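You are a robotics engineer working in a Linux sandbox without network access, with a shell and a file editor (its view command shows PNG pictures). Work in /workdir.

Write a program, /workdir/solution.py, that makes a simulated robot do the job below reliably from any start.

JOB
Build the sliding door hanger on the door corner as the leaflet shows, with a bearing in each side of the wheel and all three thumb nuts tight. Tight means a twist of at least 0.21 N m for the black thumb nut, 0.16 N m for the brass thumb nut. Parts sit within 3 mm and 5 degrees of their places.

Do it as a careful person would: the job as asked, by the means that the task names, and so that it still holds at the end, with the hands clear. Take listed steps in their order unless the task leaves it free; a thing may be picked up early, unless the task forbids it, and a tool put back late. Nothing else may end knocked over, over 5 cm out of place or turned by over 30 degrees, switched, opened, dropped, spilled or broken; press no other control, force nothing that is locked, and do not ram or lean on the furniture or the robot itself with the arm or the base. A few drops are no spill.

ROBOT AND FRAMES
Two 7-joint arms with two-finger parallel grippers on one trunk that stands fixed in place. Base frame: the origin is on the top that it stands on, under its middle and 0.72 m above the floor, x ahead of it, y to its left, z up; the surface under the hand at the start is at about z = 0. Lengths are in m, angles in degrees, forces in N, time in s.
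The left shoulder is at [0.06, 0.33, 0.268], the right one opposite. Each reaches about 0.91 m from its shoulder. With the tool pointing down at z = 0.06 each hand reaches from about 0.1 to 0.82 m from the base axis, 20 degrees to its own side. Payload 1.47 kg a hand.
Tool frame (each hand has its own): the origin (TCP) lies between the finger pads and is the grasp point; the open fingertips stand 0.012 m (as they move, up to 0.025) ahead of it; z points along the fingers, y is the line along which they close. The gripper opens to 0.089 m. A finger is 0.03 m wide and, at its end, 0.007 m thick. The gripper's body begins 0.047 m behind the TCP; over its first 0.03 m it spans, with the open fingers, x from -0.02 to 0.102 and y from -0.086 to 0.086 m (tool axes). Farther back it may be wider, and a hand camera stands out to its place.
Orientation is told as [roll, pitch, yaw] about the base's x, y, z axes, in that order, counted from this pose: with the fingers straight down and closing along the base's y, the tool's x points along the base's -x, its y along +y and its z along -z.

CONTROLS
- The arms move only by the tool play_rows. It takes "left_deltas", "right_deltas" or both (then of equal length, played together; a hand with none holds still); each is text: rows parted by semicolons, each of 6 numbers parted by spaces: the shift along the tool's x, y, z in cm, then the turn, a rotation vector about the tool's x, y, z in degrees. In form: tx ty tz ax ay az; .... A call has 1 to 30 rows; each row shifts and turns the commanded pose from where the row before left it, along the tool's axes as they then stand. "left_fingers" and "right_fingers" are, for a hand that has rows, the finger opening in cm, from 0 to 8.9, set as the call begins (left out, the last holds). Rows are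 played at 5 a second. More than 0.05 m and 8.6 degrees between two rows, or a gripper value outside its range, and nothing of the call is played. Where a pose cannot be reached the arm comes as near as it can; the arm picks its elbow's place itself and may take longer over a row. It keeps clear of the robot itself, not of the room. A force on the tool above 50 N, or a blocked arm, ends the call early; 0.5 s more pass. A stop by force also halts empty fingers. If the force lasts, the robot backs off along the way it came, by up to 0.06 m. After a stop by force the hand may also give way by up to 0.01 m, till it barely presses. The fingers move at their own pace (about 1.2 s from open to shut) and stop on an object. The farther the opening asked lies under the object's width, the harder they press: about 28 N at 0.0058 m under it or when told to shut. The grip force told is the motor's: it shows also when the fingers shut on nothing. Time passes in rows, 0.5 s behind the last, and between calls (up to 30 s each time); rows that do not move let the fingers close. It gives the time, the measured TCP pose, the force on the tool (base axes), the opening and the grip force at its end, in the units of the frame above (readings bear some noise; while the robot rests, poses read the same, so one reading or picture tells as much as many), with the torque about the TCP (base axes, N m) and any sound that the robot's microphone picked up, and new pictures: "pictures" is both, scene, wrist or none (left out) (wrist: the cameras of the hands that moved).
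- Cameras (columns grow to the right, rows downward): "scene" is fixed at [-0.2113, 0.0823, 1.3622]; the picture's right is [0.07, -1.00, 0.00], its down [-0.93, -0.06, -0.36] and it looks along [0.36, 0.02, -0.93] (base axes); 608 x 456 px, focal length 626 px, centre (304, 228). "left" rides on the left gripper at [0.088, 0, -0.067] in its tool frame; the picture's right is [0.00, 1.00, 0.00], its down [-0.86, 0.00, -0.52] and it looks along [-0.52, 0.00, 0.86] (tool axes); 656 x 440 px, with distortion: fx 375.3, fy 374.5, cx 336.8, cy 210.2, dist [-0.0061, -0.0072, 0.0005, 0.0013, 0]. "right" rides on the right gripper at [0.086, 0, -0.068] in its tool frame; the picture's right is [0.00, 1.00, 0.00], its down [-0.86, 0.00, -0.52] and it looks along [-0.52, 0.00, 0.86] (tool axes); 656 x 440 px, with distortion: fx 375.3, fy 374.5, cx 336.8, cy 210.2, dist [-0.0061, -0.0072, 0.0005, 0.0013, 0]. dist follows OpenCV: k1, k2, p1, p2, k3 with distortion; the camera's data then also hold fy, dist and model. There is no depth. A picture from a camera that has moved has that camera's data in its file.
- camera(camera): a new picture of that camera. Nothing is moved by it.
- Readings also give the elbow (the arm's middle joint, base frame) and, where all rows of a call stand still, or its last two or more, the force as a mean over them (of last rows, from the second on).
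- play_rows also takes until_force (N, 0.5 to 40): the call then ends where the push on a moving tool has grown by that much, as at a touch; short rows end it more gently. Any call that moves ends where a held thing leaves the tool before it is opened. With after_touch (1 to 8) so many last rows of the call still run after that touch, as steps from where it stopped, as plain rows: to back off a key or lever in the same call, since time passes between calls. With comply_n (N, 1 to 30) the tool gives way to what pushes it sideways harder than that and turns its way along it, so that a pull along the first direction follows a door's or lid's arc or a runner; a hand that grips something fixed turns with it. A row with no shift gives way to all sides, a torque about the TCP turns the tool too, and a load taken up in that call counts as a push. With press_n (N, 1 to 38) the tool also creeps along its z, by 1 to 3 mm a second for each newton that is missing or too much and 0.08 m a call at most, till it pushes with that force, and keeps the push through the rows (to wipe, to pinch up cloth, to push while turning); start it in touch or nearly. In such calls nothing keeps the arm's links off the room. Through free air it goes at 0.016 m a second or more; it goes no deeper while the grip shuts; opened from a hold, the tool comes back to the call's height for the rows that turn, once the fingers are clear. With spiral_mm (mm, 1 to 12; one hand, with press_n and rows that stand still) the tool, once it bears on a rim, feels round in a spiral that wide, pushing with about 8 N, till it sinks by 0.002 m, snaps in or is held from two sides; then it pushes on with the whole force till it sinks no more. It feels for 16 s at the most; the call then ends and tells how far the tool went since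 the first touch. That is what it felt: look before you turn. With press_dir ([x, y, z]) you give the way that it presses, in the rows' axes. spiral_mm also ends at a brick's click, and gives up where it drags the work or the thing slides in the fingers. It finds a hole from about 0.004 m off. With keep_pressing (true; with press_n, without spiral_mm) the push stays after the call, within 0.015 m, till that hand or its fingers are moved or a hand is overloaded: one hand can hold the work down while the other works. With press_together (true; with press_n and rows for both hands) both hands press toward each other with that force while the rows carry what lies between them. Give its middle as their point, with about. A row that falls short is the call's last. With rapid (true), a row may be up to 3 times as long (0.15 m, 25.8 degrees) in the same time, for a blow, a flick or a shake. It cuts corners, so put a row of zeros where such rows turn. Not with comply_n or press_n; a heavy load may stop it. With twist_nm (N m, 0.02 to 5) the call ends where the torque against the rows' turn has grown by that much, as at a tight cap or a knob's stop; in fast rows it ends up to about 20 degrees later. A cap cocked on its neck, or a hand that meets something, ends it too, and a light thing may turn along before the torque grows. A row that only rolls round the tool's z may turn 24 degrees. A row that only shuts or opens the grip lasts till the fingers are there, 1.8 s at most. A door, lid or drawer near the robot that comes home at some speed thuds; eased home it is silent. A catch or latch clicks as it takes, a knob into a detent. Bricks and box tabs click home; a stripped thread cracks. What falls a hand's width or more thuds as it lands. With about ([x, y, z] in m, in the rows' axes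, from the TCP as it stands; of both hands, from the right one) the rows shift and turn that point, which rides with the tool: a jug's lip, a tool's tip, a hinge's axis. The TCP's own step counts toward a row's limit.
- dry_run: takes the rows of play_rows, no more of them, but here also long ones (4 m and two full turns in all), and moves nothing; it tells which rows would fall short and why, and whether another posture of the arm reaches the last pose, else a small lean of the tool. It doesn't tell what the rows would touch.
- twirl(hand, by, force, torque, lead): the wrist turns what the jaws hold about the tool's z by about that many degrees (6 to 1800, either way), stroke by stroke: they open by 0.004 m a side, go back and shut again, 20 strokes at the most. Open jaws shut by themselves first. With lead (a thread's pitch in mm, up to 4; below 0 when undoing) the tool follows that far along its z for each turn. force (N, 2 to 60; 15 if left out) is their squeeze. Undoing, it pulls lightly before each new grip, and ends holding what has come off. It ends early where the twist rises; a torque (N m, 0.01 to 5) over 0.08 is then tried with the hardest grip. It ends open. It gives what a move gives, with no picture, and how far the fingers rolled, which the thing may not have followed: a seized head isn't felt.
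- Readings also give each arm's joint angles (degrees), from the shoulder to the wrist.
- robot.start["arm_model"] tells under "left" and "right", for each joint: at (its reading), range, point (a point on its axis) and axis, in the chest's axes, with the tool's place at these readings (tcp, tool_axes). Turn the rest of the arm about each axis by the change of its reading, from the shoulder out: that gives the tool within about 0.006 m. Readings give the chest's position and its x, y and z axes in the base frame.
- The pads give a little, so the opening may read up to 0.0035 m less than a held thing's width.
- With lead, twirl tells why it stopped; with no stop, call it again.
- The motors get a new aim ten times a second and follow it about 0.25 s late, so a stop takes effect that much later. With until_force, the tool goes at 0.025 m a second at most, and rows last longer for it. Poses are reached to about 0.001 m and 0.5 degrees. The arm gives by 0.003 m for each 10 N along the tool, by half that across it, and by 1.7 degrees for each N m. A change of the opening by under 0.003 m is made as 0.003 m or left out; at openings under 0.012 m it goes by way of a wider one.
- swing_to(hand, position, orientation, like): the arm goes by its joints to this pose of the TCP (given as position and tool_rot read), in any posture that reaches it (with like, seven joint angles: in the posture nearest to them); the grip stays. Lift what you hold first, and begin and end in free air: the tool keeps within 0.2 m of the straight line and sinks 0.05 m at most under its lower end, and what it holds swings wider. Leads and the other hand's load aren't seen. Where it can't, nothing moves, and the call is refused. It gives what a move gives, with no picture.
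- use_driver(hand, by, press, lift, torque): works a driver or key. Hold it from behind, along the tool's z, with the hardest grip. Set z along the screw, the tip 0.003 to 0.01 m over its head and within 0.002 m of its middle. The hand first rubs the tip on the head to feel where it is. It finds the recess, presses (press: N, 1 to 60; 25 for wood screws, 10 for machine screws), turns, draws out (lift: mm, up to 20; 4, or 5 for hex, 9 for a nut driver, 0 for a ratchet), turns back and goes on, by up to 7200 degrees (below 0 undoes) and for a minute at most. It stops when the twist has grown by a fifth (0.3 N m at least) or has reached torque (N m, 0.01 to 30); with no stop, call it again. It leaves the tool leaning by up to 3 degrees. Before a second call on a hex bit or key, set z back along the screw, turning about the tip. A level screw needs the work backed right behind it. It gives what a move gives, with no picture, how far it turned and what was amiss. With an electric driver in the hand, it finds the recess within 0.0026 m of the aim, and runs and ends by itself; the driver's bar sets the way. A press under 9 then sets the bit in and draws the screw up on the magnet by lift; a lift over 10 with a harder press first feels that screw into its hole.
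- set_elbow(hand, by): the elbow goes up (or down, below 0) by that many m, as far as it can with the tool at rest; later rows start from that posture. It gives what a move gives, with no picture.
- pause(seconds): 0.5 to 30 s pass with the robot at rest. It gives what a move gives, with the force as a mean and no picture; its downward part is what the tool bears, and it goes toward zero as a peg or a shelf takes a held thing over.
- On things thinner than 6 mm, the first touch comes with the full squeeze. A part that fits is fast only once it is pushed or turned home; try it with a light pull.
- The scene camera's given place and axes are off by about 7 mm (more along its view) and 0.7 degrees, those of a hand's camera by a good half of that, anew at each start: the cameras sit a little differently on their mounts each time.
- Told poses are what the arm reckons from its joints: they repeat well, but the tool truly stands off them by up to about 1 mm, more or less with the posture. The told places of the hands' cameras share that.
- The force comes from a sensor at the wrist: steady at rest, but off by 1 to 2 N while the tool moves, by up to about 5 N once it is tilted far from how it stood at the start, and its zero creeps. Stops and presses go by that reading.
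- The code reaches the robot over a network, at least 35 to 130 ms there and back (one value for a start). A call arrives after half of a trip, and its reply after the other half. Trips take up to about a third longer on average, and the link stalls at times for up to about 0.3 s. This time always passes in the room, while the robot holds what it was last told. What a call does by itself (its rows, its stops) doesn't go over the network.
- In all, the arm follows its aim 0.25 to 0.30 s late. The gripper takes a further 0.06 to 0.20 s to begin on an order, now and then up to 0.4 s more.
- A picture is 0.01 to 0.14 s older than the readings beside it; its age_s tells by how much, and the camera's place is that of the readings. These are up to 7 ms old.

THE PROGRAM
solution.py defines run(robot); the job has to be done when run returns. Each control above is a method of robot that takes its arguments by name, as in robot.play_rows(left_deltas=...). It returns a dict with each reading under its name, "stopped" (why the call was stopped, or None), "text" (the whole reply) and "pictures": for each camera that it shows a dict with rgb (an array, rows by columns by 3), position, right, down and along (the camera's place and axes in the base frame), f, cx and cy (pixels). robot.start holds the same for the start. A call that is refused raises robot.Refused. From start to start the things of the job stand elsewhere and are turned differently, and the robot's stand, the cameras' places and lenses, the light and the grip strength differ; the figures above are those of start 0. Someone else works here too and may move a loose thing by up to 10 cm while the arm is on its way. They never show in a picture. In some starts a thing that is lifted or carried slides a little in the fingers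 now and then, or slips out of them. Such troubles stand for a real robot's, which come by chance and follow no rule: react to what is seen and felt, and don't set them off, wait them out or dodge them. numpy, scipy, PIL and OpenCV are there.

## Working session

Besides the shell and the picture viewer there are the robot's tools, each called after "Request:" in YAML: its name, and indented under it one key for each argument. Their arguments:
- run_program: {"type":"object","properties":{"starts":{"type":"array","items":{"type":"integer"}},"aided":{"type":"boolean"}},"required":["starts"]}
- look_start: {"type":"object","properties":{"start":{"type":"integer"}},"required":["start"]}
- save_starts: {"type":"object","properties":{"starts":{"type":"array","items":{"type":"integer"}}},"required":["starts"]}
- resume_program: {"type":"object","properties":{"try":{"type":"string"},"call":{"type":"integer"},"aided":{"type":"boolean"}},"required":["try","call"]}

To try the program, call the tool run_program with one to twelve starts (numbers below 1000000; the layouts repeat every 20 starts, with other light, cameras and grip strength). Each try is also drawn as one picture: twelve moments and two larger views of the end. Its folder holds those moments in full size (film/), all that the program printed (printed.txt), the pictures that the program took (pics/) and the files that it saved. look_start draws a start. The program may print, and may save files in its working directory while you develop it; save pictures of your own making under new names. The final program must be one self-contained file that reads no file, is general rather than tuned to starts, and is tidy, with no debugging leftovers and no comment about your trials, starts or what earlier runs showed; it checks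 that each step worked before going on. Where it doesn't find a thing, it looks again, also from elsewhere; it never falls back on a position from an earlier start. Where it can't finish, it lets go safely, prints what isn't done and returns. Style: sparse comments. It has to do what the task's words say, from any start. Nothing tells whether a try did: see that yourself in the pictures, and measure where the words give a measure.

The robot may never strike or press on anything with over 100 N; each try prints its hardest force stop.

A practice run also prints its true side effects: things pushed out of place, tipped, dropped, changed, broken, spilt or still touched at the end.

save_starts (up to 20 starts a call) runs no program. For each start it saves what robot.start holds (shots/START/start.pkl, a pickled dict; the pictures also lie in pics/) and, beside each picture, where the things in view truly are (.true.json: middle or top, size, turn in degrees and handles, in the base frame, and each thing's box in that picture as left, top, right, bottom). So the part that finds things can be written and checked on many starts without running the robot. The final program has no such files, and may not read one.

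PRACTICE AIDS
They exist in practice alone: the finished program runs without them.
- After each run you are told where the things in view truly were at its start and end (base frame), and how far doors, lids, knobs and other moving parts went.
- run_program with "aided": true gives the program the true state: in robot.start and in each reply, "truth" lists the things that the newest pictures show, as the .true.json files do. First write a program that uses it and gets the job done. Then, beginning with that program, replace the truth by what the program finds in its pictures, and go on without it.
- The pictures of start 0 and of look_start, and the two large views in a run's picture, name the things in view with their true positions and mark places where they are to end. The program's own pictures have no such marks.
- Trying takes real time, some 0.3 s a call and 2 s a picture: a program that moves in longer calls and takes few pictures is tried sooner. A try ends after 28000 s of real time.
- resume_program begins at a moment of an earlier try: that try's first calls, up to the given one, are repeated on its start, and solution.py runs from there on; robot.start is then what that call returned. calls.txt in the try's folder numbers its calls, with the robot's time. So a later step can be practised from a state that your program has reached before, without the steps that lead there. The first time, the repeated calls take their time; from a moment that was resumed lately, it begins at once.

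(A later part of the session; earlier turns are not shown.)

Request:
run_program:
  starts: [149,150,151,152,153,155,156,157,159,148]
  aided: true

```text
start 149: the program ran to its end; ended at 619 s after 311 calls; force stops 0; side effects: none; picture: runs/021_start149/film.png
truly, at the start (base frame, m): axle bolt middle [0.099, -0.22, 0.03], turned -177.0 degrees; ball bearing middle [0.508, -0.11, 0.004], turned 70.0 degrees; ball bearing middle [0.366, -0.274, 0.004], turned -5.0 degrees; grooved wheel middle [0.316, -0.393, 0.011], turned -106.0 degrees; steel spacer middle [0.49, -0.277, 0.005], turned -30.0 degrees; hanger strap middle [0.213, -0.064, 0.021], turned -83.0 degrees; black washer middle [0.298, 0.331, 0.024], turned -88.0 degrees; black washer middle [0.3, 0.271, 0.024], turned -88.0 degrees; brass washer middle [0.302, 0.211, 0.024], turned -88.0 degrees; black thumb nut middle [0.166, 0.143, 0.006], turned -172.0 degrees; black thumb nut middle [0.154, 0.349, 0.006], turned -23.0 degrees; brass thumb nut middle [0.486, 0.307, 0.006], turned 75.0 degrees; leaflet middle [0.651, 0.002, 0.133], turned -91.0 degrees; strap rest middle [0.213, -0.064, 0.009], turned -83.0 degrees; washer board middle [0.34, 0.272, 0.014], turned -88.0 degrees
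truly, at the end (base frame, m): axle bolt middle [0.35, -0.125, 0.044], turned 90.0 degrees; ball bearing middle [0.351, -0.125, 0.024], turned -103.0 degrees; ball bearing middle [0.365, -0.196, 0.013], turned -1.0 degrees; grooved wheel middle [0.351, -0.125, 0.031], turned -96.0 degrees; steel spacer middle [0.49, -0.277, 0.005], turned -30.0 degrees; hanger strap middle [0.213, -0.064, 0.021], turned -83.0 degrees; black washer middle [0.298, 0.331, 0.024], turned -88.0 degrees; black washer middle [0.3, 0.271, 0.024], turned -88.0 degrees; brass washer middle [0.302, 0.211, 0.024], turned -88.0 degrees; black thumb nut middle [0.166, 0.143, 0.006], turned -172.0 degrees; brass thumb nut middle [0.486, 0.307, 0.006], turned 75.0 degrees; washer board middle [0.34, 0.272, 0.014], turned -88.0 degrees; tape measure middle [0.68, 0.45, 0.033], turned -101.0 degrees; spring clamp middle [0.702, -0.488, 0.012], turned -83.0 degrees
bearing: it is not where it was seen
bearing: stopped in row 7 (right hand): the held thing left the tool; the commanded pose is now the measured one
Stopped: no bearing was found. Not fitted: bearing, spacer, strap, brass washer, black washer, black washer, black thumb nut, black thumb nut, brass thumb nut.

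start 150: the program ran to its end; ended at 1135 s after 385 calls; force stops 0; side effects: none; picture: runs/021_start150/film.png
truly, at the start (base frame, m): axle bolt middle [0.491, -0.027, 0.03], turned 66.0 degrees; ball bearing middle [0.418, -0.338, 0.004], turned -121.0 degrees; grooved wheel middle [0.302, -0.383, 0.011], turned -90.0 degrees; steel spacer middle [0.327, -0.55, 0.005], turned -32.0 degrees; hanger strap middle [0.203, -0.192, 0.021], turned -86.0 degrees; black washer middle [0.307, 0.255, 0.024], turned -89.0 degrees; black washer middle [0.308, 0.195, 0.024], turned -89.0 degrees; brass washer middle [0.309, 0.135, 0.024], turned -89.0 degrees; black thumb nut middle [0.553, 0.193, 0.006], turned 50.0 degrees; black thumb nut middle [0.189, 0.069, 0.006], turned -123.0 degrees; brass thumb nut middle [0.367, 0.206, 0.018], turned -125.0 degrees; washer board middle [0.348, 0.196, 0.014], turned -89.0 degrees; leaflet middle [0.64, -0.067, 0.133], turned -96.0 degrees; strap rest middle [0.203, -0.192, 0.009], turned -86.0 degrees; tape measure middle [0.68, 0.35, 0.033], turned -101.0 degrees
truly, at the end (base frame, m): axle bolt middle [0.35, -0.225, 0.044], turned -94.0 degrees; ball bearing middle [0.35, -0.225, 0.038], turned 71.0 degrees; grooved wheel middle [0.35, -0.225, 0.031], turned -84.0 degrees; hanger strap middle [0.35, -0.128, 0.056], turned -90.0 degrees; black washer middle [0.351, -0.11, 0.059], turned -69.0 degrees; black washer middle [0.351, -0.03, 0.059], turned -57.0 degrees; brass washer middle [0.35, -0.225, 0.06], turned -47.0 degrees; black thumb nut middle [0.35, -0.03, 0.067], turned -57.0 degrees; black thumb nut middle [0.35, -0.11, 0.067], turned -76.0 degrees; brass thumb nut middle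 [0.35, -0.225, 0.067], turned -82.0 degrees; spring clamp middle [0.702, -0.588, 0.012], turned -83.0 degrees; tape measure middle [0.68, 0.35, 0.033], turned -101.0 degrees; washer board middle [0.348, 0.196, 0.014], turned -89.0 degrees
spacer: it is not where it was seen
spacer: stopped in row 8 (right hand): the held thing left the tool; the commanded pose is now the measured one
brass thumb nut: stopped in row 13 (left hand): the held thing left the tool; the commanded pose is now the measured one
The hanger is built and its three thumb nuts are tight.

start 151: the program ran to its end; ended at 1114 s after 387 calls; force stops 0; side effects: none; picture: runs/021_start151/film.png
truly, at the start (base frame, m): axle bolt middle [0.344, -0.276, 0.03], turned -129.0 degrees; ball bearing middle [0.291, -0.191, 0.004], turned 175.0 degrees; ball bearing middle [0.314, -0.327, 0.004], turned -118.0 degrees; grooved wheel middle [0.411, -0.269, 0.011], turned -102.0 degrees; steel spacer middle [0.139, -0.16, 0.005], turned 156.0 degrees; hanger strap middle [0.196, 0.125, 0.021], turned -81.0 degrees; black washer middle [0.315, 0.389, 0.024], turned -91.0 degrees; black washer middle [0.314, 0.329, 0.024], turned -91.0 degrees; brass washer middle [0.313, 0.269, 0.024], turned -91.0 degrees; black thumb nut middle [0.48, 0.392, 0.006], turned 103.0 degrees; black thumb nut middle [0.232, 0.385, 0.006], turned -32.0 degrees; brass thumb nut middle [0.363, 0.295, 0.018], turned -80.0 degrees; washer board middle [0.354, 0.328, 0.014], turned -91.0 degrees; strap rest middle [0.196, 0.124, 0.009], turned -81.0 degrees; leaflet middle [0.638, 0.147, 0.133], turned -95.0 degrees
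truly, at the end (base frame, m): axle bolt middle [0.35, -0.075, 0.044], turned -154.0 degrees; ball bearing middle [0.35, -0.075, 0.038], turned -135.0 degrees; grooved wheel middle [0.35, -0.075, 0.031], turned -116.0 degrees; steel spacer middle [0.35, -0.075, 0.047], turned 158.0 degrees; hanger strap middle [0.351, 0.023, 0.056], turned -90.0 degrees; black washer middle [0.35, 0.04, 0.059], turned -105.0 degrees; black washer middle [0.35, 0.12, 0.059], turned -91.0 degrees; brass washer middle [0.35, -0.075, 0.06], turned -77.0 degrees; black thumb nut middle [0.35, 0.04, 0.067], turned 70.0 degrees; black thumb nut middle [0.35, 0.12, 0.067], turned -78.0 degrees; brass thumb nut middle [0.35, -0.075, 0.067], turned -72.0 degrees; washer board middle [0.354, 0.328, 0.014], turned -91.0 degrees; tape measure middle [0.68, 0.5, 0.033], turned -101.0 degrees; spring clamp middle [0.702, -0.438, 0.012], turned -83.0 degrees
bearing: it is not where it was seen
spacer: stopped in row 9 (right hand): the held thing left the tool; the commanded pose is now the measured one
The hanger is built and its three thumb nuts are tight.

start 152: the program ran to its end; ended at 911 s after 355 calls; force stops 0; side effects: none; picture: runs/021_start152/film.png
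truly, at the start (base frame, m): axle bolt middle [0.212, -0.355, 0.03], turned -74.0 degrees; ball bearing middle [0.382, -0.184, 0.004], turned 142.0 degrees; ball bearing middle [0.374, -0.257, 0.004], turned 13.0 degrees; grooved wheel middle [0.17, -0.168, 0.011], turned -161.0 degrees; steel spacer middle [0.245, -0.159, 0.005], turned -39.0 degrees; hanger strap middle [0.111, 0.068, 0.021], turned -97.0 degrees; black washer middle [0.307, 0.427, 0.024], turned -91.0 degrees; black washer middle [0.306, 0.367, 0.024], turned -91.0 degrees; brass washer middle [0.304, 0.307, 0.024], turned -91.0 degrees; black thumb nut middle [0.464, 0.243, 0.006], turned 120.0 degrees; black thumb nut middle [0.273, 0.516, 0.006], turned -162.0 degrees; brass thumb nut middle [0.102, 0.232, 0.006], turned 73.0 degrees; washer board middle [0.346, 0.366, 0.014], turned -91.0 degrees; leaflet middle [0.572, -0.028, 0.133], turned -87.0 degrees; strap rest middle [0.111, 0.067, 0.009], turned -97.0 degrees
truly, at the end (base frame, m): axle bolt middle [0.3, -0.025, 0.044], turned -30.0 degrees; ball bearing middle [0.3, -0.025, 0.038], turned 5.0 degrees; grooved wheel middle [0.3, -0.025, 0.031], turned -80.0 degrees; steel spacer middle [0.3, -0.025, 0.047], turned -78.0 degrees; hanger strap middle [0.3, 0.072, 0.056], turned -90.0 degrees; brass washer middle [0.3, -0.025, 0.06], turned -81.0 degrees; black thumb nut middle [0.3, 0.17, 0.067], turned 145.0 degrees; brass thumb nut middle [0.3, -0.2, 0.006], turned 41.0 degrees; leaflet middle [0.572, -0.028, 0.133], turned -87.0 degrees; strap rest middle [0.111, 0.067, 0.009], turned -97.0 degrees; spring clamp middle [0.652, -0.388, 0.012], turned -83.0 degrees
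brass thumb nut: the left hand fell short of its aim
brass thumb nut: the left hand fell short of its aim
brass thumb nut: the left hand fell short of its aim
brass thumb nut: the left hand fell short of its aim
brass thumb nut: the left hand fell short of its aim
brass thumb nut: the left hand fell short of its aim
brass thumb nut: the left hand fell short of its aim
brass thumb nut: the left hand fell short of its aim
Stopped: the brass thumb nut could not be fitted. Not fitted: brass thumb nut.
The hand could not be parked: the left hand fell short of its aim

start 153: the program ran to its end; ended at 1358 s after 530 calls; force stops 0; side effects: none; picture: runs/021_start153/film.png
truly, at the start (base frame, m): axle bolt middle [0.21, -0.277, 0.03], turned -120.0 degrees; ball bearing middle [0.292, -0.44, 0.004], turned -48.0 degrees; ball bearing middle [0.474, -0.232, 0.004], turned 165.0 degrees; grooved wheel middle [0.389, -0.296, 0.011], turned -7.0 degrees; steel spacer middle [0.297, -0.302, 0.005], turned -111.0 degrees; hanger strap middle [0.219, -0.068, 0.021], turned -93.0 degrees; black washer middle [0.293, 0.358, 0.024], turned -93.0 degrees; black washer middle [0.29, 0.298, 0.024], turned -93.0 degrees; brass washer middle [0.287, 0.238, 0.024], turned -93.0 degrees; black thumb nut middle [0.485, 0.313, 0.006], turned -81.0 degrees; black thumb nut middle [0.175, 0.17, 0.006], turned -63.0 degrees; strap rest middle [0.219, -0.068, 0.009], turned -93.0 degrees; leaflet middle [0.625, 0.037, 0.133], turned -86.0 degrees; washer board middle [0.33, 0.296, 0.014], turned -93.0 degrees
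truly, at the end (base frame, m): axle bolt middle [0.35, -0.125, 0.044], turned -94.0 degrees; ball bearing middle [0.35, -0.125, 0.038], turned 131.0 degrees; grooved wheel middle [0.351, -0.125, 0.031], turned -21.0 degrees; hanger strap middle [0.351, -0.027, 0.056], turned -90.0 degrees; black washer middle [0.35, -0.01, 0.059], turned -104.0 degrees; black washer middle [0.35, 0.07, 0.059], turned -75.0 degrees; brass washer middle [0.35, -0.125, 0.06], turned -75.0 degrees; black thumb nut middle [0.35, 0.07, 0.067], turned -94.0 degrees; black thumb nut middle [0.35, -0.01, 0.067], turned -156.0 degrees; brass thumb nut middle [0.35, -0.125, 0.067], turned -166.0 degrees; washer board middle [0.33, 0.296, 0.014], turned -93.0 degrees; tape measure middle [0.68, 0.45, 0.033], turned -101.0 degrees
bearing: stopped in row 4 (right hand): the held thing left the tool; the commanded pose is now the measured one
The hanger is built and its three thumb nuts are tight.

start 155: the program ran to its end; ended at 859 s after 335 calls; force stops 0; side effects: none; picture: runs/021_start155/film.png
truly, at the start (base frame, m): axle bolt middle [0.388, -0.326, 0.03], turned 162.0 degrees; ball bearing middle [0.436, -0.364, 0.004], turned 174.0 degrees; ball bearing middle [0.279, -0.229, 0.004], turned 42.0 degrees; grooved wheel middle [0.341, -0.411, 0.011], turned 137.0 degrees; steel spacer middle [0.365, -0.24, 0.005], turned 50.0 degrees; hanger strap middle [0.168, 0.019, 0.021], turned -79.0 degrees; black washer middle [0.303, 0.369, 0.024], turned -95.0 degrees; black washer middle [0.299, 0.31, 0.024], turned -95.0 degrees; brass washer middle [0.294, 0.25, 0.024], turned -95.0 degrees; black thumb nut middle [0.36, 0.27, 0.018], turned 152.0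 degrees; black thumb nut middle [0.505, 0.366, 0.006], turned 130.0 degrees; brass thumb nut middle [0.169, 0.26, 0.006], turned -49.0 degrees; leaflet middle [0.611, 0.095, 0.133], turned -80.0 degrees; washer board middle [0.338, 0.306, 0.014], turned -95.0 degrees; strap rest middle [0.168, 0.018, 0.009], turned -79.0 degrees
truly, at the end (base frame, m): axle bolt middle [0.35, -0.125, 0.044], turned 150.0 degrees; ball bearing middle [0.351, -0.124, 0.038], turned -172.0 degrees; grooved wheel middle [0.351, -0.124, 0.031], turned 158.0 degrees; hanger strap middle [0.351, -0.027, 0.056], turned -90.0 degrees; brass washer middle [0.351, -0.125, 0.06], turned -75.0 degrees; black thumb nut middle [0.35, 0.07, 0.067], turned 34.0 degrees; brass thumb nut middle [0.319, -0.281, 0.006], turned -159.0 degrees; strap rest middle [0.168, 0.018, 0.009], turned -79.0 degrees; spring clamp middle [0.702, -0.488, 0.012], turned -83.0 degrees
brass thumb nut: play_rows was refused: row 1 steps farther than a row can; nothing moved
brass thumb nut: the left hand fell short of its aim
brass thumb nut: the left hand fell short of its aim
brass thumb nut: the left hand fell short of its aim
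brass thumb nut: the left hand fell short of its aim
brass thumb nut: the left hand fell short of its aim
brass thumb nut: the left hand fell short of its aim
brass thumb nut: the left hand fell short of its aim
Stopped: the brass thumb nut could not be fitted. Not fitted: brass thumb nut.
The hand could not be parked: the left hand fell short of its aim

start 156: the program ran to its end; ended at 1159 s after 404 calls; force stops 0; side effects: none; picture: runs/021_start156/film.png
truly, at the start (base frame, m): axle bolt middle [0.309, -0.229, 0.03], turned -73.0 degrees; ball bearing middle [0.203, -0.223, 0.004], turned 2.0 degrees; ball bearing middle [0.227, -0.325, 0.004], turned 83.0 degrees; grooved wheel middle [0.364, -0.306, 0.011], turned -104.0 degrees; steel spacer middle [0.402, -0.453, 0.005], turned 81.0 degrees; hanger strap middle [0.136, -0.001, 0.021], turned -90.0 degrees; black washer middle [0.286, 0.345, 0.024], turned -93.0 degrees; black washer middle [0.283, 0.285, 0.024], turned -93.0 degrees; brass washer middle [0.28, 0.226, 0.024], turned -93.0 degrees; black thumb nut middle [0.192, 0.19, 0.006], turned 7.0 degrees; black thumb nut middle [0.506, 0.268, 0.006], turned 150.0 degrees; brass thumb nut middle [0.342, 0.335, 0.018], turned 69.0 degrees; leaflet middle [0.622, -0.082, 0.133], turned -89.0 degrees; washer board middle [0.323, 0.283, 0.014], turned -93.0 degrees; strap rest middle [0.136, -0.001, 0.009], turned -90.0 degrees
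truly, at the end (base frame, m): axle bolt middle [0.3, -0.125, 0.044], turned -94.0 degrees; ball bearing middle [0.3, -0.125, 0.038], turned 74.0 degrees; grooved wheel middle [0.301, -0.125, 0.031], turned -108.0 degrees; hanger strap middle [0.3, -0.027, 0.056], turned -90.0 degrees; black washer middle [0.3, -0.01, 0.059], turned -93.0 degrees; black washer middle [0.3, 0.07, 0.059], turned -76.0 degrees; brass washer middle [0.3, -0.125, 0.06], turned -63.0 degrees; black thumb nut middle [0.3, 0.07, 0.067], turned -87.0 degrees; black thumb nut middle [0.3, -0.01, 0.067], turned 149.0 degrees; brass thumb nut middle [0.3, -0.125, 0.067], turned 71.0 degrees; tape measure middle [0.63, 0.45, 0.033], turned -101.0 degrees; spring clamp middle [0.652, -0.488, 0.012], turned -83.0 degrees; washer board middle [0.323, 0.283, 0.014], turned -93.0 degrees
bearing: stopped in row 6 (right hand): the held thing left the tool; the commanded pose is now the measured one
The hanger is built and its three thumb nuts are tight.

start 157: the program ran to its end; ended at 755 s after 370 calls; force stops 0; side effects: none; picture: runs/021_start157/film.png
truly, at the start (base frame, m): axle bolt middle [0.39, -0.448, 0.03], turned 140.0 degrees; ball bearing middle [0.182, -0.38, 0.004], turned -122.0 degrees; ball bearing middle [0.494, -0.294, 0.004], turned -148.0 degrees; grooved wheel middle [0.394, -0.324, 0.011], turned 122.0 degrees; steel spacer middle [0.538, -0.204, 0.005], turned -91.0 degrees; hanger strap middle [0.273, -0.158, 0.021], turned -85.0 degrees; black washer middle [0.322, 0.327, 0.024], turned -79.0 degrees; black washer middle [0.334, 0.268, 0.024], turned -79.0 degrees; brass washer middle [0.345, 0.209, 0.024], turned -79.0 degrees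; black thumb nut middle [0.182, 0.121, 0.006], turned -149.0 degrees; black thumb nut middle [0.572, 0.116, 0.006], turned -8.0 degrees; brass thumb nut middle [0.389, 0.246, 0.018], turned 61.0 degrees; washer board middle [0.373, 0.275, 0.014], turned -79.0 degrees; strap rest middle [0.273, -0.159, 0.009], turned -85.0 degrees; leaflet middle [0.669, -0.152, 0.133], turned -91.0 degrees
truly, at the end (base frame, m): axle bolt middle [0.4, -0.175, 0.044], turned 150.0 degrees; ball bearing middle [0.4, -0.175, 0.039], turned 152.0 degrees; grooved wheel middle [0.401, -0.175, 0.031], turned 178.0 degrees; steel spacer middle [0.538, -0.204, 0.005], turned -91.0 degrees; hanger strap middle [0.273, -0.158, 0.021], turned -85.0 degrees; black washer middle [0.322, 0.327, 0.024], turned -79.0 degrees; black washer middle [0.334, 0.268, 0.024], turned -79.0 degrees; brass washer middle [0.345, 0.209, 0.024], turned -79.0 degrees; black thumb nut middle [0.182, 0.121, 0.006], turned -149.0 degrees; black thumb nut middle [0.572, 0.116, 0.006], turned -8.0 degrees; brass thumb nut middle [0.389, 0.246, 0.018], turned 61.0 degrees; washer board middle [0.373, 0.275, 0.014], turned -79.0 degrees; spring clamp middle [0.752, -0.538, 0.012], turned -83.0 degrees; tape measure middle [0.73, 0.4, 0.033], turned -101.0 degrees
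wheel: it sticks above its seat
wheel: stopped in row 8 (right hand): the held thing left the tool; the commanded pose is now the measured one
wheel: it is not seen at its place
spacer: it is not where it was seen
spacer: it is not where it was seen
spacer: it is not where it was seen
spacer: it is not where it was seen
spacer: it is not where it was seen
spacer: it is not where it was seen
spacer: it is not where it was seen
spacer: it is not where it was seen
spacer: it is not where it was seen
Stopped: the spacer could not be fitted. Not fitted: spacer, strap, brass washer, black washer, black washer, black thumb nut, black thumb nut, brass thumb nut.

start 159: the program ran to its end; ended at 587 s after 297 calls; force stops 0; side effects: none; picture: runs/021_start159/film.png
truly, at the start (base frame, m): axle bolt middle [0.337, -0.339, 0.03], turned 113.0 degrees; ball bearing middle [0.289, -0.392, 0.004], turned -112.0 degrees; ball bearing middle [0.273, -0.241, 0.004], turned 6.0 degrees; grooved wheel middle [0.599, -0.262, 0.011], turned 90.0 degrees; steel spacer middle [0.366, -0.185, 0.005], turned 41.0 degrees; hanger strap middle [0.223, 0.028, 0.021], turned -87.0 degrees; black washer middle [0.336, 0.389, 0.024], turned -90.0 degrees; black washer middle [0.335, 0.329, 0.024], turned -90.0 degrees; brass washer middle [0.335, 0.269, 0.024], turned -90.0 degrees; black thumb nut middle [0.176, 0.326, 0.006], turned 103.0 degrees; black thumb nut middle [0.574, 0.02, 0.006], turned 121.0 degrees; brass thumb nut middle [0.516, 0.478, 0.006], turned 162.0 degrees; washer board middle [0.375, 0.329, 0.014], turned -90.0 degrees; strap rest middle [0.223, 0.027, 0.009], turned -87.0 degrees; leaflet middle [0.714, 0.056, 0.133], turned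 -90.0 degrees
truly, at the end (base frame, m): axle bolt middle [0.4, -0.075, 0.044], turned 150.0 degrees; ball bearing middle [0.398, -0.176, 0.013], turned -55.0 degrees; ball bearing middle [0.401, -0.075, 0.024], turned -10.0 degrees; grooved wheel middle [0.401, -0.075, 0.031], turned 80.0 degrees; steel spacer middle [0.366, -0.185, 0.005], turned 41.0 degrees; hanger strap middle [0.223, 0.028, 0.021], turned -87.0 degrees; black washer middle [0.336, 0.389, 0.024], turned -90.0 degrees; black washer middle [0.335, 0.329, 0.024], turned -90.0 degrees; brass washer middle [0.335, 0.269, 0.024], turned -90.0 degrees; black thumb nut middle [0.176, 0.326, 0.006], turned 103.0 degrees; black thumb nut middle [0.574, 0.02, 0.006], turned 121.0 degrees; brass thumb nut middle [0.516, 0.478, 0.006], turned 162.0 degrees; washer board middle [0.375, 0.329, 0.014], turned -90.0 degrees; tape measure middle [0.73, 0.5, 0.033], turned -101.0 degrees
bearing: stopped in row 12 (right hand): the held thing left the tool; the commanded pose is now the measured one
bearing: stopped in row 8 (right hand): the held thing left the tool; the commanded pose is now the measured one
Stopped: no bearing was found. Not fitted: bearing, spacer, strap, brass washer, black washer, black washer, black thumb nut, black thumb nut, brass thumb nut.

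start 148: the program ran to its end; ended at 914 s after 352 calls; force stops 0; side effects: none; picture: runs/021_start148/film.png
truly, at the start (base frame, m): axle bolt middle [0.438, -0.205, 0.03], turned -63.0 degrees; ball bearing middle [0.344, -0.267, 0.004], turned -174.0 degrees; grooved wheel middle [0.197, -0.281, 0.011], turned 94.0 degrees; steel spacer middle [0.294, -0.213, 0.005], turned -3.0 degrees; hanger strap middle [0.221, -0.008, 0.021], turned -74.0 degrees; black washer middle [0.36, 0.39, 0.024], turned -90.0 degrees; black washer middle [0.36, 0.33, 0.024], turned -90.0 degrees; brass washer middle [0.36, 0.27, 0.024], turned -90.0 degrees; black thumb nut middle [0.276, 0.209, 0.006], turned 45.0 degrees; black thumb nut middle [0.333, 0.466, 0.006], turned -46.0 degrees; brass thumb nut middle [0.191, 0.232, 0.006], turned 56.0 degrees; strap rest middle [0.221, -0.008, 0.009], turned -74.0 degrees; washer board middle [0.4, 0.33, 0.014], turned -90.0 degrees; leaflet middle [0.684, 0.145, 0.133], turned -79.0 degrees
truly, at the end (base frame, m): ball bearing middle [0.4, -0.075, 0.038], turned 64.0 degrees; grooved wheel middle [0.4, -0.074, 0.031], turned 32.0 degrees; hanger strap middle [0.4, 0.023, 0.056], turned -90.0 degrees; brass thumb nut middle [0.3, -0.239, 0.006], turned 56.0 degrees; strap rest middle [0.221, -0.008, 0.009], turned -74.0 degrees
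wheel: it is not where it was seen
brass thumb nut: play_rows was refused: row 1 steps farther than a row can; nothing moved
brass thumb nut: the left hand fell short of its aim
brass thumb nut: the left hand fell short of its aim
brass thumb nut: the left hand fell short of its aim
brass thumb nut: the left hand fell short of its aim
brass thumb nut: play_rows was refused: row 1 steps farther than a row can; nothing moved
brass thumb nut: play_rows was refused: row 1 steps farther than a row can; nothing moved
brass thumb nut: play_rows was refused: row 1 steps farther than a row can; nothing moved
Stopped: the brass thumb nut could not be fitted. Not fitted: brass thumb nut.
The hand could not be parked: play_rows was refused: row 1 steps farther than a row can; nothing moved
```

```bash
cd /workdir && wc -l src/*.py && cat src/00_head.py src/10_shapes.py src/20_view.py
```

```text
   78 src/00_head.py
  110 src/10_shapes.py
  240 src/20_view.py
  238 src/30_find.py
  184 src/40_arm.py
   87 src/45_plan.py
  535 src/50_job.py
 1472 total
"""Builds the sliding door hanger on the door corner, guided by the two wrist cameras."""
from dataclasses import dataclass

import cv2
import numpy as np
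from scipy.spatial.transform import Rotation

UP = np.array([0.0, 0.0, 1.0])
FINGERS_DOWN = np.diag([-1.0, 1.0, -1.0])
SHOULDER = {"right": np.array([0.06, -0.33, 0.268]), "left": np.array([0.06, 0.33, 0.268])}

# The fixture's frame: origin under the hex pocket, x across the board, y toward the door.
BOARD_TOP, DOOR_TOP, POST_TOP, POCKET_FLOOR = 0.018, 0.053, 0.073, 0.013
BOARD = (-0.070, 0.125, -0.065, 0.275)
DOOR = (-0.050, 0.120, 0.075, 0.265)
POSTS = (0.0, 0.115, 0.195)
SCREWS = ((-0.056, -0.051), (0.112, -0.051), (0.111, 0.053), (-0.057, 0.257))
LEAFLET_LEAN, LEAFLET_HALF, LEAFLET_TOP, LEAFLET_DEPTH = 28.0, 0.21, 0.265, 0.195
TRAY_TOP, PEG_SEAT, REST_TOP = 0.012, 0.0228, 0.018


def turn(axis, degrees):
    return Rotation.from_euler(axis, degrees, degrees=True).as_matrix()


def spin(vector):
    return Rotation.from_rotvec(vector).as_matrix()


def wrap(angle, period=360.0):
    return (angle + period / 2) % period - period / 2


def bearing_of(vector):
    return float(np.degrees(np.arctan2(vector[1], vector[0])))


def within(points, bounds, margin=0.0):
    x, y = np.asarray(points)[..., 0], np.asarray(points)[..., 1]
    return (x > bounds[0] - margin) & (x < bounds[1] + margin) & (y > bounds[2] - margin) & (y < bounds[3] + margin)


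def tip_length(opening):
    """How far the fingertips stand ahead of the TCP."""
    return float(np.interp(opening, [0, 0.012, 0.026, 0.035, 0.05, 0.07, 0.089],
                           [0.0245, 0.0252, 0.0251, 0.0247, 0.0228, 0.0186, 0.0123]))


@dataclass
class Pose:
    at: np.ndarray
    axes: np.ndarray

    def __call__(self, points):
        return np.asarray(points) @ self.axes.T + self.at

    def __matmul__(self, other):
        return Pose(self(other.at), self.axes @ other.axes)

    def inverse(self):
        return Pose(-self.axes.T @ self.at, self.axes.T)

    def shifted(self, by):
        return Pose(self.at + by, self.axes)

    @property
    def yaw(self):
        return bearing_of(self.axes[:, 1]) - 90.0

    @property
    def tilt(self):
        return float(np.degrees(np.arccos(min(1.0, abs(self.axes[2, 2])))))


def level(x, y, z, yaw=0.0):
    return Pose(np.array([x, y, z], float), turn("z", yaw))


# ---- Edge models: rows of point, tangent, surface normal and a flag for outlines of round walls


def edges(points, tangents, normals, outline=0.0):
    return np.c_[points, np.broadcast_to(tangents, points.shape),
                 np.broadcast_to(normals, points.shape), np.full(len(points), outline)]


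def ring(radius, z, count=24, foot=False, centre=(0.0, 0.0)):
    angle = np.arange(count) * 2 * np.pi / count
    out = np.c_[np.cos(angle), np.sin(angle), np.zeros(count)]
    return edges(out * radius + [*centre, z], np.cross(UP, out), out if foot else UP)


def wall(radius, heights):
    rows = np.vstack([ring(radius, z, 24, foot=True) for z in heights])
    return edges(rows[:, :3], UP, rows[:, 6:9], 1.0)


def path(corners, z, spacing, foot=False):
    """Straight edges along corners that run anticlockwise round a body."""
    rows = []
    for a, b in zip(corners, corners[1:]):
        a, b = np.r_[a, z], np.r_[b, z]
        length = np.linalg.norm(b - a)
        count = max(2, round(length / spacing))
        share = (np.arange(count)[:, None] + 0.5) / count
        along = (b - a) / length
        rows.append(edges(a + share * (b - a), along, np.cross(along, UP) if foot else UP))
    return np.vstack(rows)


def box(x0, x1, y0, y1):
    return [(x0, y0), (x1, y0), (x1, y1), (x0, y1), (x0, y0)]


def hexagon(across_flats):
    angle = np.radians(np.arange(7) * 60 + 60)
    return list(np.c_[np.cos(angle), np.sin(angle)] * across_flats / np.sqrt(3))


def fixture_edges():
    x0, x1, y0, y1 = DOOR
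    frame = [(x0, y0), (x1, y0), (x1, 0.175), (0.05, 0.175), (0.05, y1), (x0, y1), (x0, y0)]
    return np.vstack([path(box(*BOARD), BOARD_TOP, 0.012), path(box(*BOARD), 0.0, 0.024, foot=True),
                      path(frame, DOOR_TOP, 0.012), path(hexagon(0.0178), BOARD_TOP, 0.003)]
                     + [ring(0.004, BOARD_TOP, 10, centre=screw) for screw in SCREWS]
                     + [ring(0.0036, POST_TOP, 10, centre=(0, y)) for y in POSTS[1:]])


def bolt_edges():
    return np.vstack([path(hexagon(0.0165), -0.0241, 0.0025), path(hexagon(0.017), -0.0305, 0.0025, foot=True),
                      wall(0.005, np.linspace(-0.018, 0.027, 14)), ring(0.0046, 0.0305, 14)])


def strap_edges():
    outline = box(-0.02, 0.02, -0.1225, 0.1225)
    return np.vstack([path(outline, 0.0025, 0.008), path(outline, -0.0025, 0.008, foot=True)]
                     + [ring(r, 0.0025, 16, centre=(0, y - 0.0975)) for r, y in zip((0.0055, 0.0045, 0.0045), POSTS)])


def leaflet_edges(rows_only=False):
    """The sheet's rim and printed panels, in a frame on the middle of its lower edge."""
    lines = [[(s, -0.2), (s, 0.2)] for s in (0.0, 0.0985, 0.187)]
    if not rows_only:
        lines += [[(0, y), (0.2, y)] for y in (-LEAFLET_HALF, 0.0995, LEAFLET_HALF)]
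        lines += [[(0.1, y), (0.2, y)] for y in (-0.0015, -0.1025)] + [box(0.0125, 0.0835, -0.1865, -0.0675)]
    flat = np.vstack([path(line, 0.0, 0.03 if rows_only else 0.012) for line in lines])
    raised = turn("y", LEAFLET_LEAN - 90).T
    return edges(flat[:, :3] @ raised, flat[:, 3:6] @ raised, UP @ raised)


@dataclass(eq=False)
class Kind:
    """A sort of part; its frame lies in its middle, with z along its bore or shank."""
    name: str
    colour: str
    radius: float
    height: float
    rim: float
    edges: np.ndarray
    stands_on: tuple = (0.0, TRAY_TOP)


def disc(name, colour, radius, height, rim, face_rings, **more):
    """A round part whose full width reaches down from its top by rim."""
    rows = [ring(r, height / 2, 28 if r > 0.007 else 14) for r in face_rings]
    return Kind(name, colour, radius, height, rim, np.vstack(rows + [ring(radius, height / 2 - rim, 28, True)]), **more)


def washer(name, colour, radius, bore):
    """A thin disc, through which the lower rim of its bore shows."""
    kind = disc(name, colour, radius, 0.003, 0.003, (radius, bore), stands_on=(PEG_SEAT, 0.0, TRAY_TOP))
    kind.edges = np.vstack([kind.edges, ring(bore, -0.0015, 14, foot=True) * [1, 1, 1, 1, 1, 1, -1, -1, 1, 1]])
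    return kind


BOLT = Kind("axle bolt", "steel", 0.005, 0.061, 0.061, bolt_edges())
BEARING = disc("bearing", "red", 0.013, 0.008, 0.0073, (0.01235, 0.0107, 0.0077, 0.00565))
WHEEL = disc("wheel", "black", 0.029, 0.022, 0.0205, (0.0286, 0.0142))
SPACER = disc("spacer", "steel", 0.009, 0.010, 0.009, (0.0086, 0.0056))
STRAP = Kind("strap", "black", 0.020, 0.005, 0.005, strap_edges(), (REST_TOP, 0.0))
BLACK_WASHER = washer("black washer", "black", 0.01285, 0.0046)
BRASS_WASHER = washer("brass washer", "brass", 0.01485, 0.0056)
BLACK_NUT = disc("black thumb nut", "black", 0.014, 0.012, 0.0083, (0.014, 0.0045))
BRASS_NUT = disc("brass thumb nut", "brass", 0.016, 0.012, 0.0083, (0.016, 0.0055))
KINDS = (BOLT, BEARING, WHEEL, SPACER, STRAP, BLACK_WASHER, BRASS_WASHER, BLACK_NUT, BRASS_NUT)
FIXTURE_EDGES = fixture_edges()


# ---- Pictures and model fitting


class Eye:
    """What is learnt about one wrist camera: its told place on the tool, the error of that, zoom and colour cast."""

    def __init__(self, mount):
        self.mount = mount
        self.error = level(0, 0, 0)
        self.zoom = 1.0
        self.cast = np.zeros(2)


def told_place(picture):
    u, _, vt = np.linalg.svd(np.array([picture["right"], picture["down"], picture["along"]]).T)
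    return Pose(np.array(picture["position"], float), u @ vt)


class View:
    def __init__(self, picture, eye, opening, fixture=None):
        self.eye, self.opening, self.fixture, self.told = eye, opening, fixture, told_place(picture)
        self.told_lens = np.array([[picture["f"], 0, picture["cx"]],
                                   [0, picture.get("fy", picture["f"]), picture["cy"]], [0, 0, 1.0]])
        self.size = picture["rgb"].shape[1::-1]
        maps = cv2.initUndistortRectifyMap(self.told_lens, np.array(picture.get("dist", np.zeros(5))), None,
                                           self.told_lens, self.size, cv2.CV_32FC1)
        straight = cv2.remap(picture["rgb"], *maps, cv2.INTER_CUBIC, borderMode=cv2.BORDER_REPLICATE)
        self.image = cv2.GaussianBlur(straight.astype(np.float32), (0, 0), 0.7)
        self.mask_fingers(0.004 if fixture is None else 0.001)

    @property
    def tool(self):
        return self.told @ self.eye.mount.inverse()

    @property
    def camera(self):
        return self.told @ self.eye.error

    @property
    def lens(self):
        return self.told_lens * [self.eye.zoom, self.eye.zoom, 1]

    def project(self, points):
        q = self.camera.inverse()(points) @ self.lens.T
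        return q[..., :2] / np.maximum(q[..., 2:], 1e-3)

    def mask(self, corners):
        hull = cv2.convexHull(np.clip(self.project(corners), -20000, 20000).astype(np.int32))
        cv2.fillConvexPoly(self.usable, hull, 0)

    def mask_fingers(self, margin):
        self.cache = {}
        self.usable = np.zeros(self.size[::-1], np.uint8)
        self.usable[4:-4, 4:-4] = 1
        tip = tip_length(self.opening)
        for side in (-1, 1):
            self.mask(self.tool([(x, side * (self.opening / 2 + y), z)
                                 for x in (-0.015 - margin, 0.015 + margin)
                                 for y, z in ((-margin, tip + margin), (0.009 + margin, tip + margin),
                                              (-margin, tip - 0.06), (0.022 + margin, tip - 0.06))]))

    def behind_door(self, points):
        if self.fixture is None:
            return np.zeros(len(points), bool)
        eye = self.camera.at
        crossing = eye + (points - eye) * (eye[2] - DOOR_TOP) / np.maximum(eye[2] - points[:, 2:], 1e-3)
        return (points[:, 2] < DOOR_TOP - 0.014) & within(self.fixture.inverse()(crossing), DOOR)

    def sample(self, image, pixels, smooth=True):
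        grid = pixels.reshape(-1, pixels.shape[-2], 2).astype(np.float32)
        values = cv2.remap(image, grid, None, cv2.INTER_LINEAR if smooth else cv2.INTER_NEAREST)
        return values.reshape(pixels.shape[:-1] + image.shape[2:])

    def visible(self, model, pose):
        """The model's edge points that face this camera, with their pixels and the pixel directions across them."""
        points, tangents, normals = pose(model[:, :3]), model[:, 3:6] @ pose.axes.T, model[:, 6:9] @ pose.axes.T
        sight = self.camera.at - points
        sight -= model[:, 9:] * tangents * (sight * tangents).sum(1, keepdims=True)
        facing = (sight * normals).sum(1) / np.linalg.norm(sight, axis=1)
        keep = np.where(model[:, 9] > 0, np.abs(facing) < 0.131, facing > 0.03) & ~self.behind_door(points)
        points, tangents = points[keep], tangents[keep]
        pixels = self.project(points)
        along = self.project(points + 1e-4 * tangents) - pixels
        along /= np.linalg.norm(along, axis=1, keepdims=True) + 1e-12
        return points, pixels, along[:, ::-1] * [1, -1]

    def nearest_edges(self, model, pose, reach):
        """Model points in view, the edge pixel found across each, that direction and the edge's contrast."""
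        points, pixels, across = self.visible(model, pose)
        keep = self.sample(self.usable, pixels, False) > 0 if len(points) else []
        points, pixels, across = points[keep], pixels[keep], across[keep]
        if not len(points):
            return points, pixels, across, np.zeros(0)
        steps = np.arange(-reach - 1, reach + 1.01, 0.5)
        line = pixels[:, None] + across[:, None] * steps[:, None]
        along = across[:, None, ::-1] * [1, -1]
        profile = sum(self.sample(self.image, line + k * along) for k in (-1, 0, 1)) / 3
        slope = np.linalg.norm(profile[:, 2:] - profile[:, :-2], axis=2)
        steps = steps[1:-1]
        before, here, after = slope[:, :-2], slope[:, 1:-1], slope[:, 2:]
        contrast = here / (profile[:, 2:-2].mean(2) + 25) * ((here >= before) & (here > after))
        best = np.argmax(np.sqrt(contrast) * np.exp(-0.7 * (steps[1:-1] / reach) ** 2), 1)
        pick = np.arange(len(points)), best
        bend = np.minimum(before[pick] - 2 * here[pick] + after[pick], -1e-6)
        offset = steps[best + 1] + 0.5 * np.clip(0.5 * (before[pick] - after[pick]) / bend, -1, 1)
        return points, pixels + across * offset[:, None], across, contrast[pick]

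    def edge_field(self):
        """Edge direction as a doubled angle, scaled by a saturating contrast."""
        if "edges" not in self.cache:
            log = np.log(self.image + 25)
            gx, gy = (cv2.Sobel(log, cv2.CV_32F, *order, scale=1 / 8) for order in ((1, 0), (0, 1)))
            field = np.dstack([(gx * gx - gy * gy).sum(2), (2 * gx * gy).sum(2)])
            field /= (gx * gx + gy * gy).sum(2)[..., None] + 0.05 ** 2
            self.cache["edges"] = cv2.GaussianBlur(field * self.usable[..., None], (0, 0), 1.0)
        return self.cache["edges"]

    def chroma(self):
        log = np.log(self.image + 8)
        return log[..., 0] - log[..., 1] - self.eye.cast[0], log[..., 1] - log[..., 2] - self.eye.cast[1]

    def colour(self, name):
        """How much each pixel looks like the named material, from 0 to 1."""
        if name not in self.cache:
            def ramp(value, low, high):
                return np.clip((value - low) / (high - low), 0, 1)
            red, yellow = self.chroma()
            light = self.image.max(2)
            black = ramp(light / np.percentile(light[self.usable > 0], 75), 0.62, 0.42) * ramp(red + yellow, 0.3, 0.15)
            wood = ramp(red + yellow, 0.08, 0.2)
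            ground = cv2.medianBlur(np.clip(light, 0, 255).astype(np.uint8), 61) + 1.0
            maps = {"black": black, "wood": wood, "brass": ramp(yellow + 0.22 * (self.image[..., 1] > 240), 0.36, 0.52),
                    "red": ramp(red - yellow, 0.12, 0.3),
                    "steel": ramp(np.abs(light / ground - 1), 0.1, 0.25) * (1 - wood)}
            self.cache.update({key: np.round(value * 255).astype(np.uint8) for key, value in maps.items()})
        return self.cache[name]


def fit(views, model, pose, slack, reaches=(4, 2.5, 1.5, 1.5), frame=np.eye(3), eye_slack=None):
    """Move the model onto the picture edges; slack is the play along (m) and about (rad) the frame's axes."""
    slack = np.r_[slack, np.zeros(7) if eye_slack is None else eye_slack]
    moved = np.zeros(13)
    for reach in reaches:
        rows, misses, weights = [], [], []
        for view in views:
            points, found, across, contrast = view.nearest_edges(model, pose, reach)
            camera = view.camera
            q = camera.inverse()(points)
            pull = across * view.lens.diagonal()[:2] / q[:, 2:]
            pull = np.c_[pull, -(pull * q[:, :2]).sum(1) / q[:, 2]]
            world = pull @ camera.axes.T
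            rows.append(np.c_[world @ frame, np.cross(points - pose.at, world) @ frame,
                              -pull, -np.cross(q, pull), -pull[:, 2] * q[:, 2]] * slack)
            misses.append(((found - view.project(points)) * across).sum(1))
            weights.append(np.clip((contrast - 0.02) / 0.08, 0, 1))
        rows, misses, weights = np.vstack(rows), np.concatenate(misses), np.concatenate(weights)
        step = np.zeros(13)
        for spread in (1.0, 0.6, 0.35, 0.25, 0.25):
            trust = weights / (1 + ((misses - rows @ step) / (spread * reach)) ** 2) / 0.6 ** 2
            step = np.linalg.solve(rows.T * trust @ rows + np.eye(13), rows.T @ (trust * misses) - moved)
        moved += step
        step = step * slack
        pose = Pose(pose.at + frame @ step[:3], spin(frame @ step[3:6]) @ pose.axes)
        if eye_slack is not None:
            views[0].eye.error = views[0].eye.error @ Pose(step[6:9], spin(step[9:12]))
            views[0].eye.zoom *= 1 + step[12]
    return pose


def support(views, model, pose):
    """The share of the model's edge points in view that lie on a picture edge, and how many are in view."""
    hits = []
    for view in views:
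        points, found, _, contrast = view.nearest_edges(model, pose, 2)
        miss = np.linalg.norm(found - view.project(points), axis=1)
        allowed = np.hypot(0.85, 0.0003 * view.lens[0, 0] / np.linalg.norm(view.camera.at - pose.at))
        hits.append(np.clip((contrast - 0.02) / 0.05, 0, 1) * np.exp(-(miss / allowed) ** 2))
    hits = np.concatenate(hits)
    return hits.sum() / (len(hits) + 5), len(hits)


def lattice(x_reach, x_step, y_reach=None, y_step=None):
    spans = [np.arange(-round(reach / step), round(reach / step) + 1) * step
             for reach, step in ((x_reach, x_step), (y_reach or x_reach, y_step or x_step))]
    return np.stack(np.meshgrid(*spans, [0.0]), -1).reshape(-1, 3)


def scan(views, model, pose, shifts):
    """The shifted pose that puts the model on the most edges, with its score."""
    total, count = np.zeros(len(shifts)), 20
    for view in views:
        points, _, across = view.visible(model, pose)
        if len(points):
            field = view.sample(view.edge_field(), view.project(shifts[:, None] + points))
            doubled = np.c_[across[:, 0] ** 2 - across[:, 1] ** 2, 2 * across[:, 0] * across[:, 1]]
            total += (field * doubled).sum((1, 2))
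            count += len(points)
    return total.max() / count, pose.shifted(shifts[total.argmax()])


class Map:
    """A level grid over part of the table, onto which the views are laid."""

    def __init__(self, x0=-0.06, x1=0.80, y0=-0.76, y1=0.76, cell=0.002):
        self.cell, self.corner = cell, np.array([x0, y0])
        self.xy = np.stack(np.meshgrid(np.arange(x0, x1, cell), np.arange(y0, y1, cell), indexing="ij"), -1)

    def blend(self, views, colour, z):
        total, weight = np.zeros((2, *self.xy.shape[:2]), np.float32)
        for view in views:
            camera = view.camera
            plane = np.array([[0, self.cell, 0], [self.cell, 0, 0], [*self.corner, z] - camera.at]).T
            warp = view.lens @ camera.axes.T @ plane
            both = cv2.warpPerspective(np.dstack([view.colour(colour), view.usable]), warp, self.xy.shape[1::-1],
                                       flags=cv2.INTER_LINEAR | cv2.WARP_INVERSE_MAP)
            offset = (self.xy - camera.at[:2]).astype(np.float32)
            steep = 1 / (1 + (offset ** 2).sum(2) / (camera.at[2] - z) ** 2)
            ahead = offset @ camera.axes[:2, 2] + (z - camera.at[2]) * camera.axes[2, 2] > 0
            share = both[..., 1] * ahead * np.clip(steep - 0.2, 0, 1) ** 2
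            total += share * both[..., 0] / 255
            weight += share
        return total / (weight + 0.01)

    def kernel(self, reach):
        span = np.arange(-round(reach / self.cell), round(reach / self.cell) + 1) * self.cell
        return np.stack(np.meshgrid(span, span, indexing="ij"), -1)

    def find_bar(self, image, half_size, rim, yaws):
        """The best place for a filled rectangle with an empty rim."""
        grid = self.kernel(np.hypot(*half_size) + 1.5 * rim)
        best = (-1.0, None)
        for yaw in yaws:
            beyond = (np.abs(grid @ turn("z", yaw)[:2, :2]) - half_size).max(2)
            inside, around = beyond <= 0, (beyond > 0) & (beyond < rim)
            score = cv2.filter2D(image, -1, (inside / inside.sum() - around / around.sum()).astype(np.float32))
            if score.max() > best[0]:
                best = (score.max(), level(*self.xy.reshape(-1, 2)[score.argmax()], 0, yaw))
        return best
```

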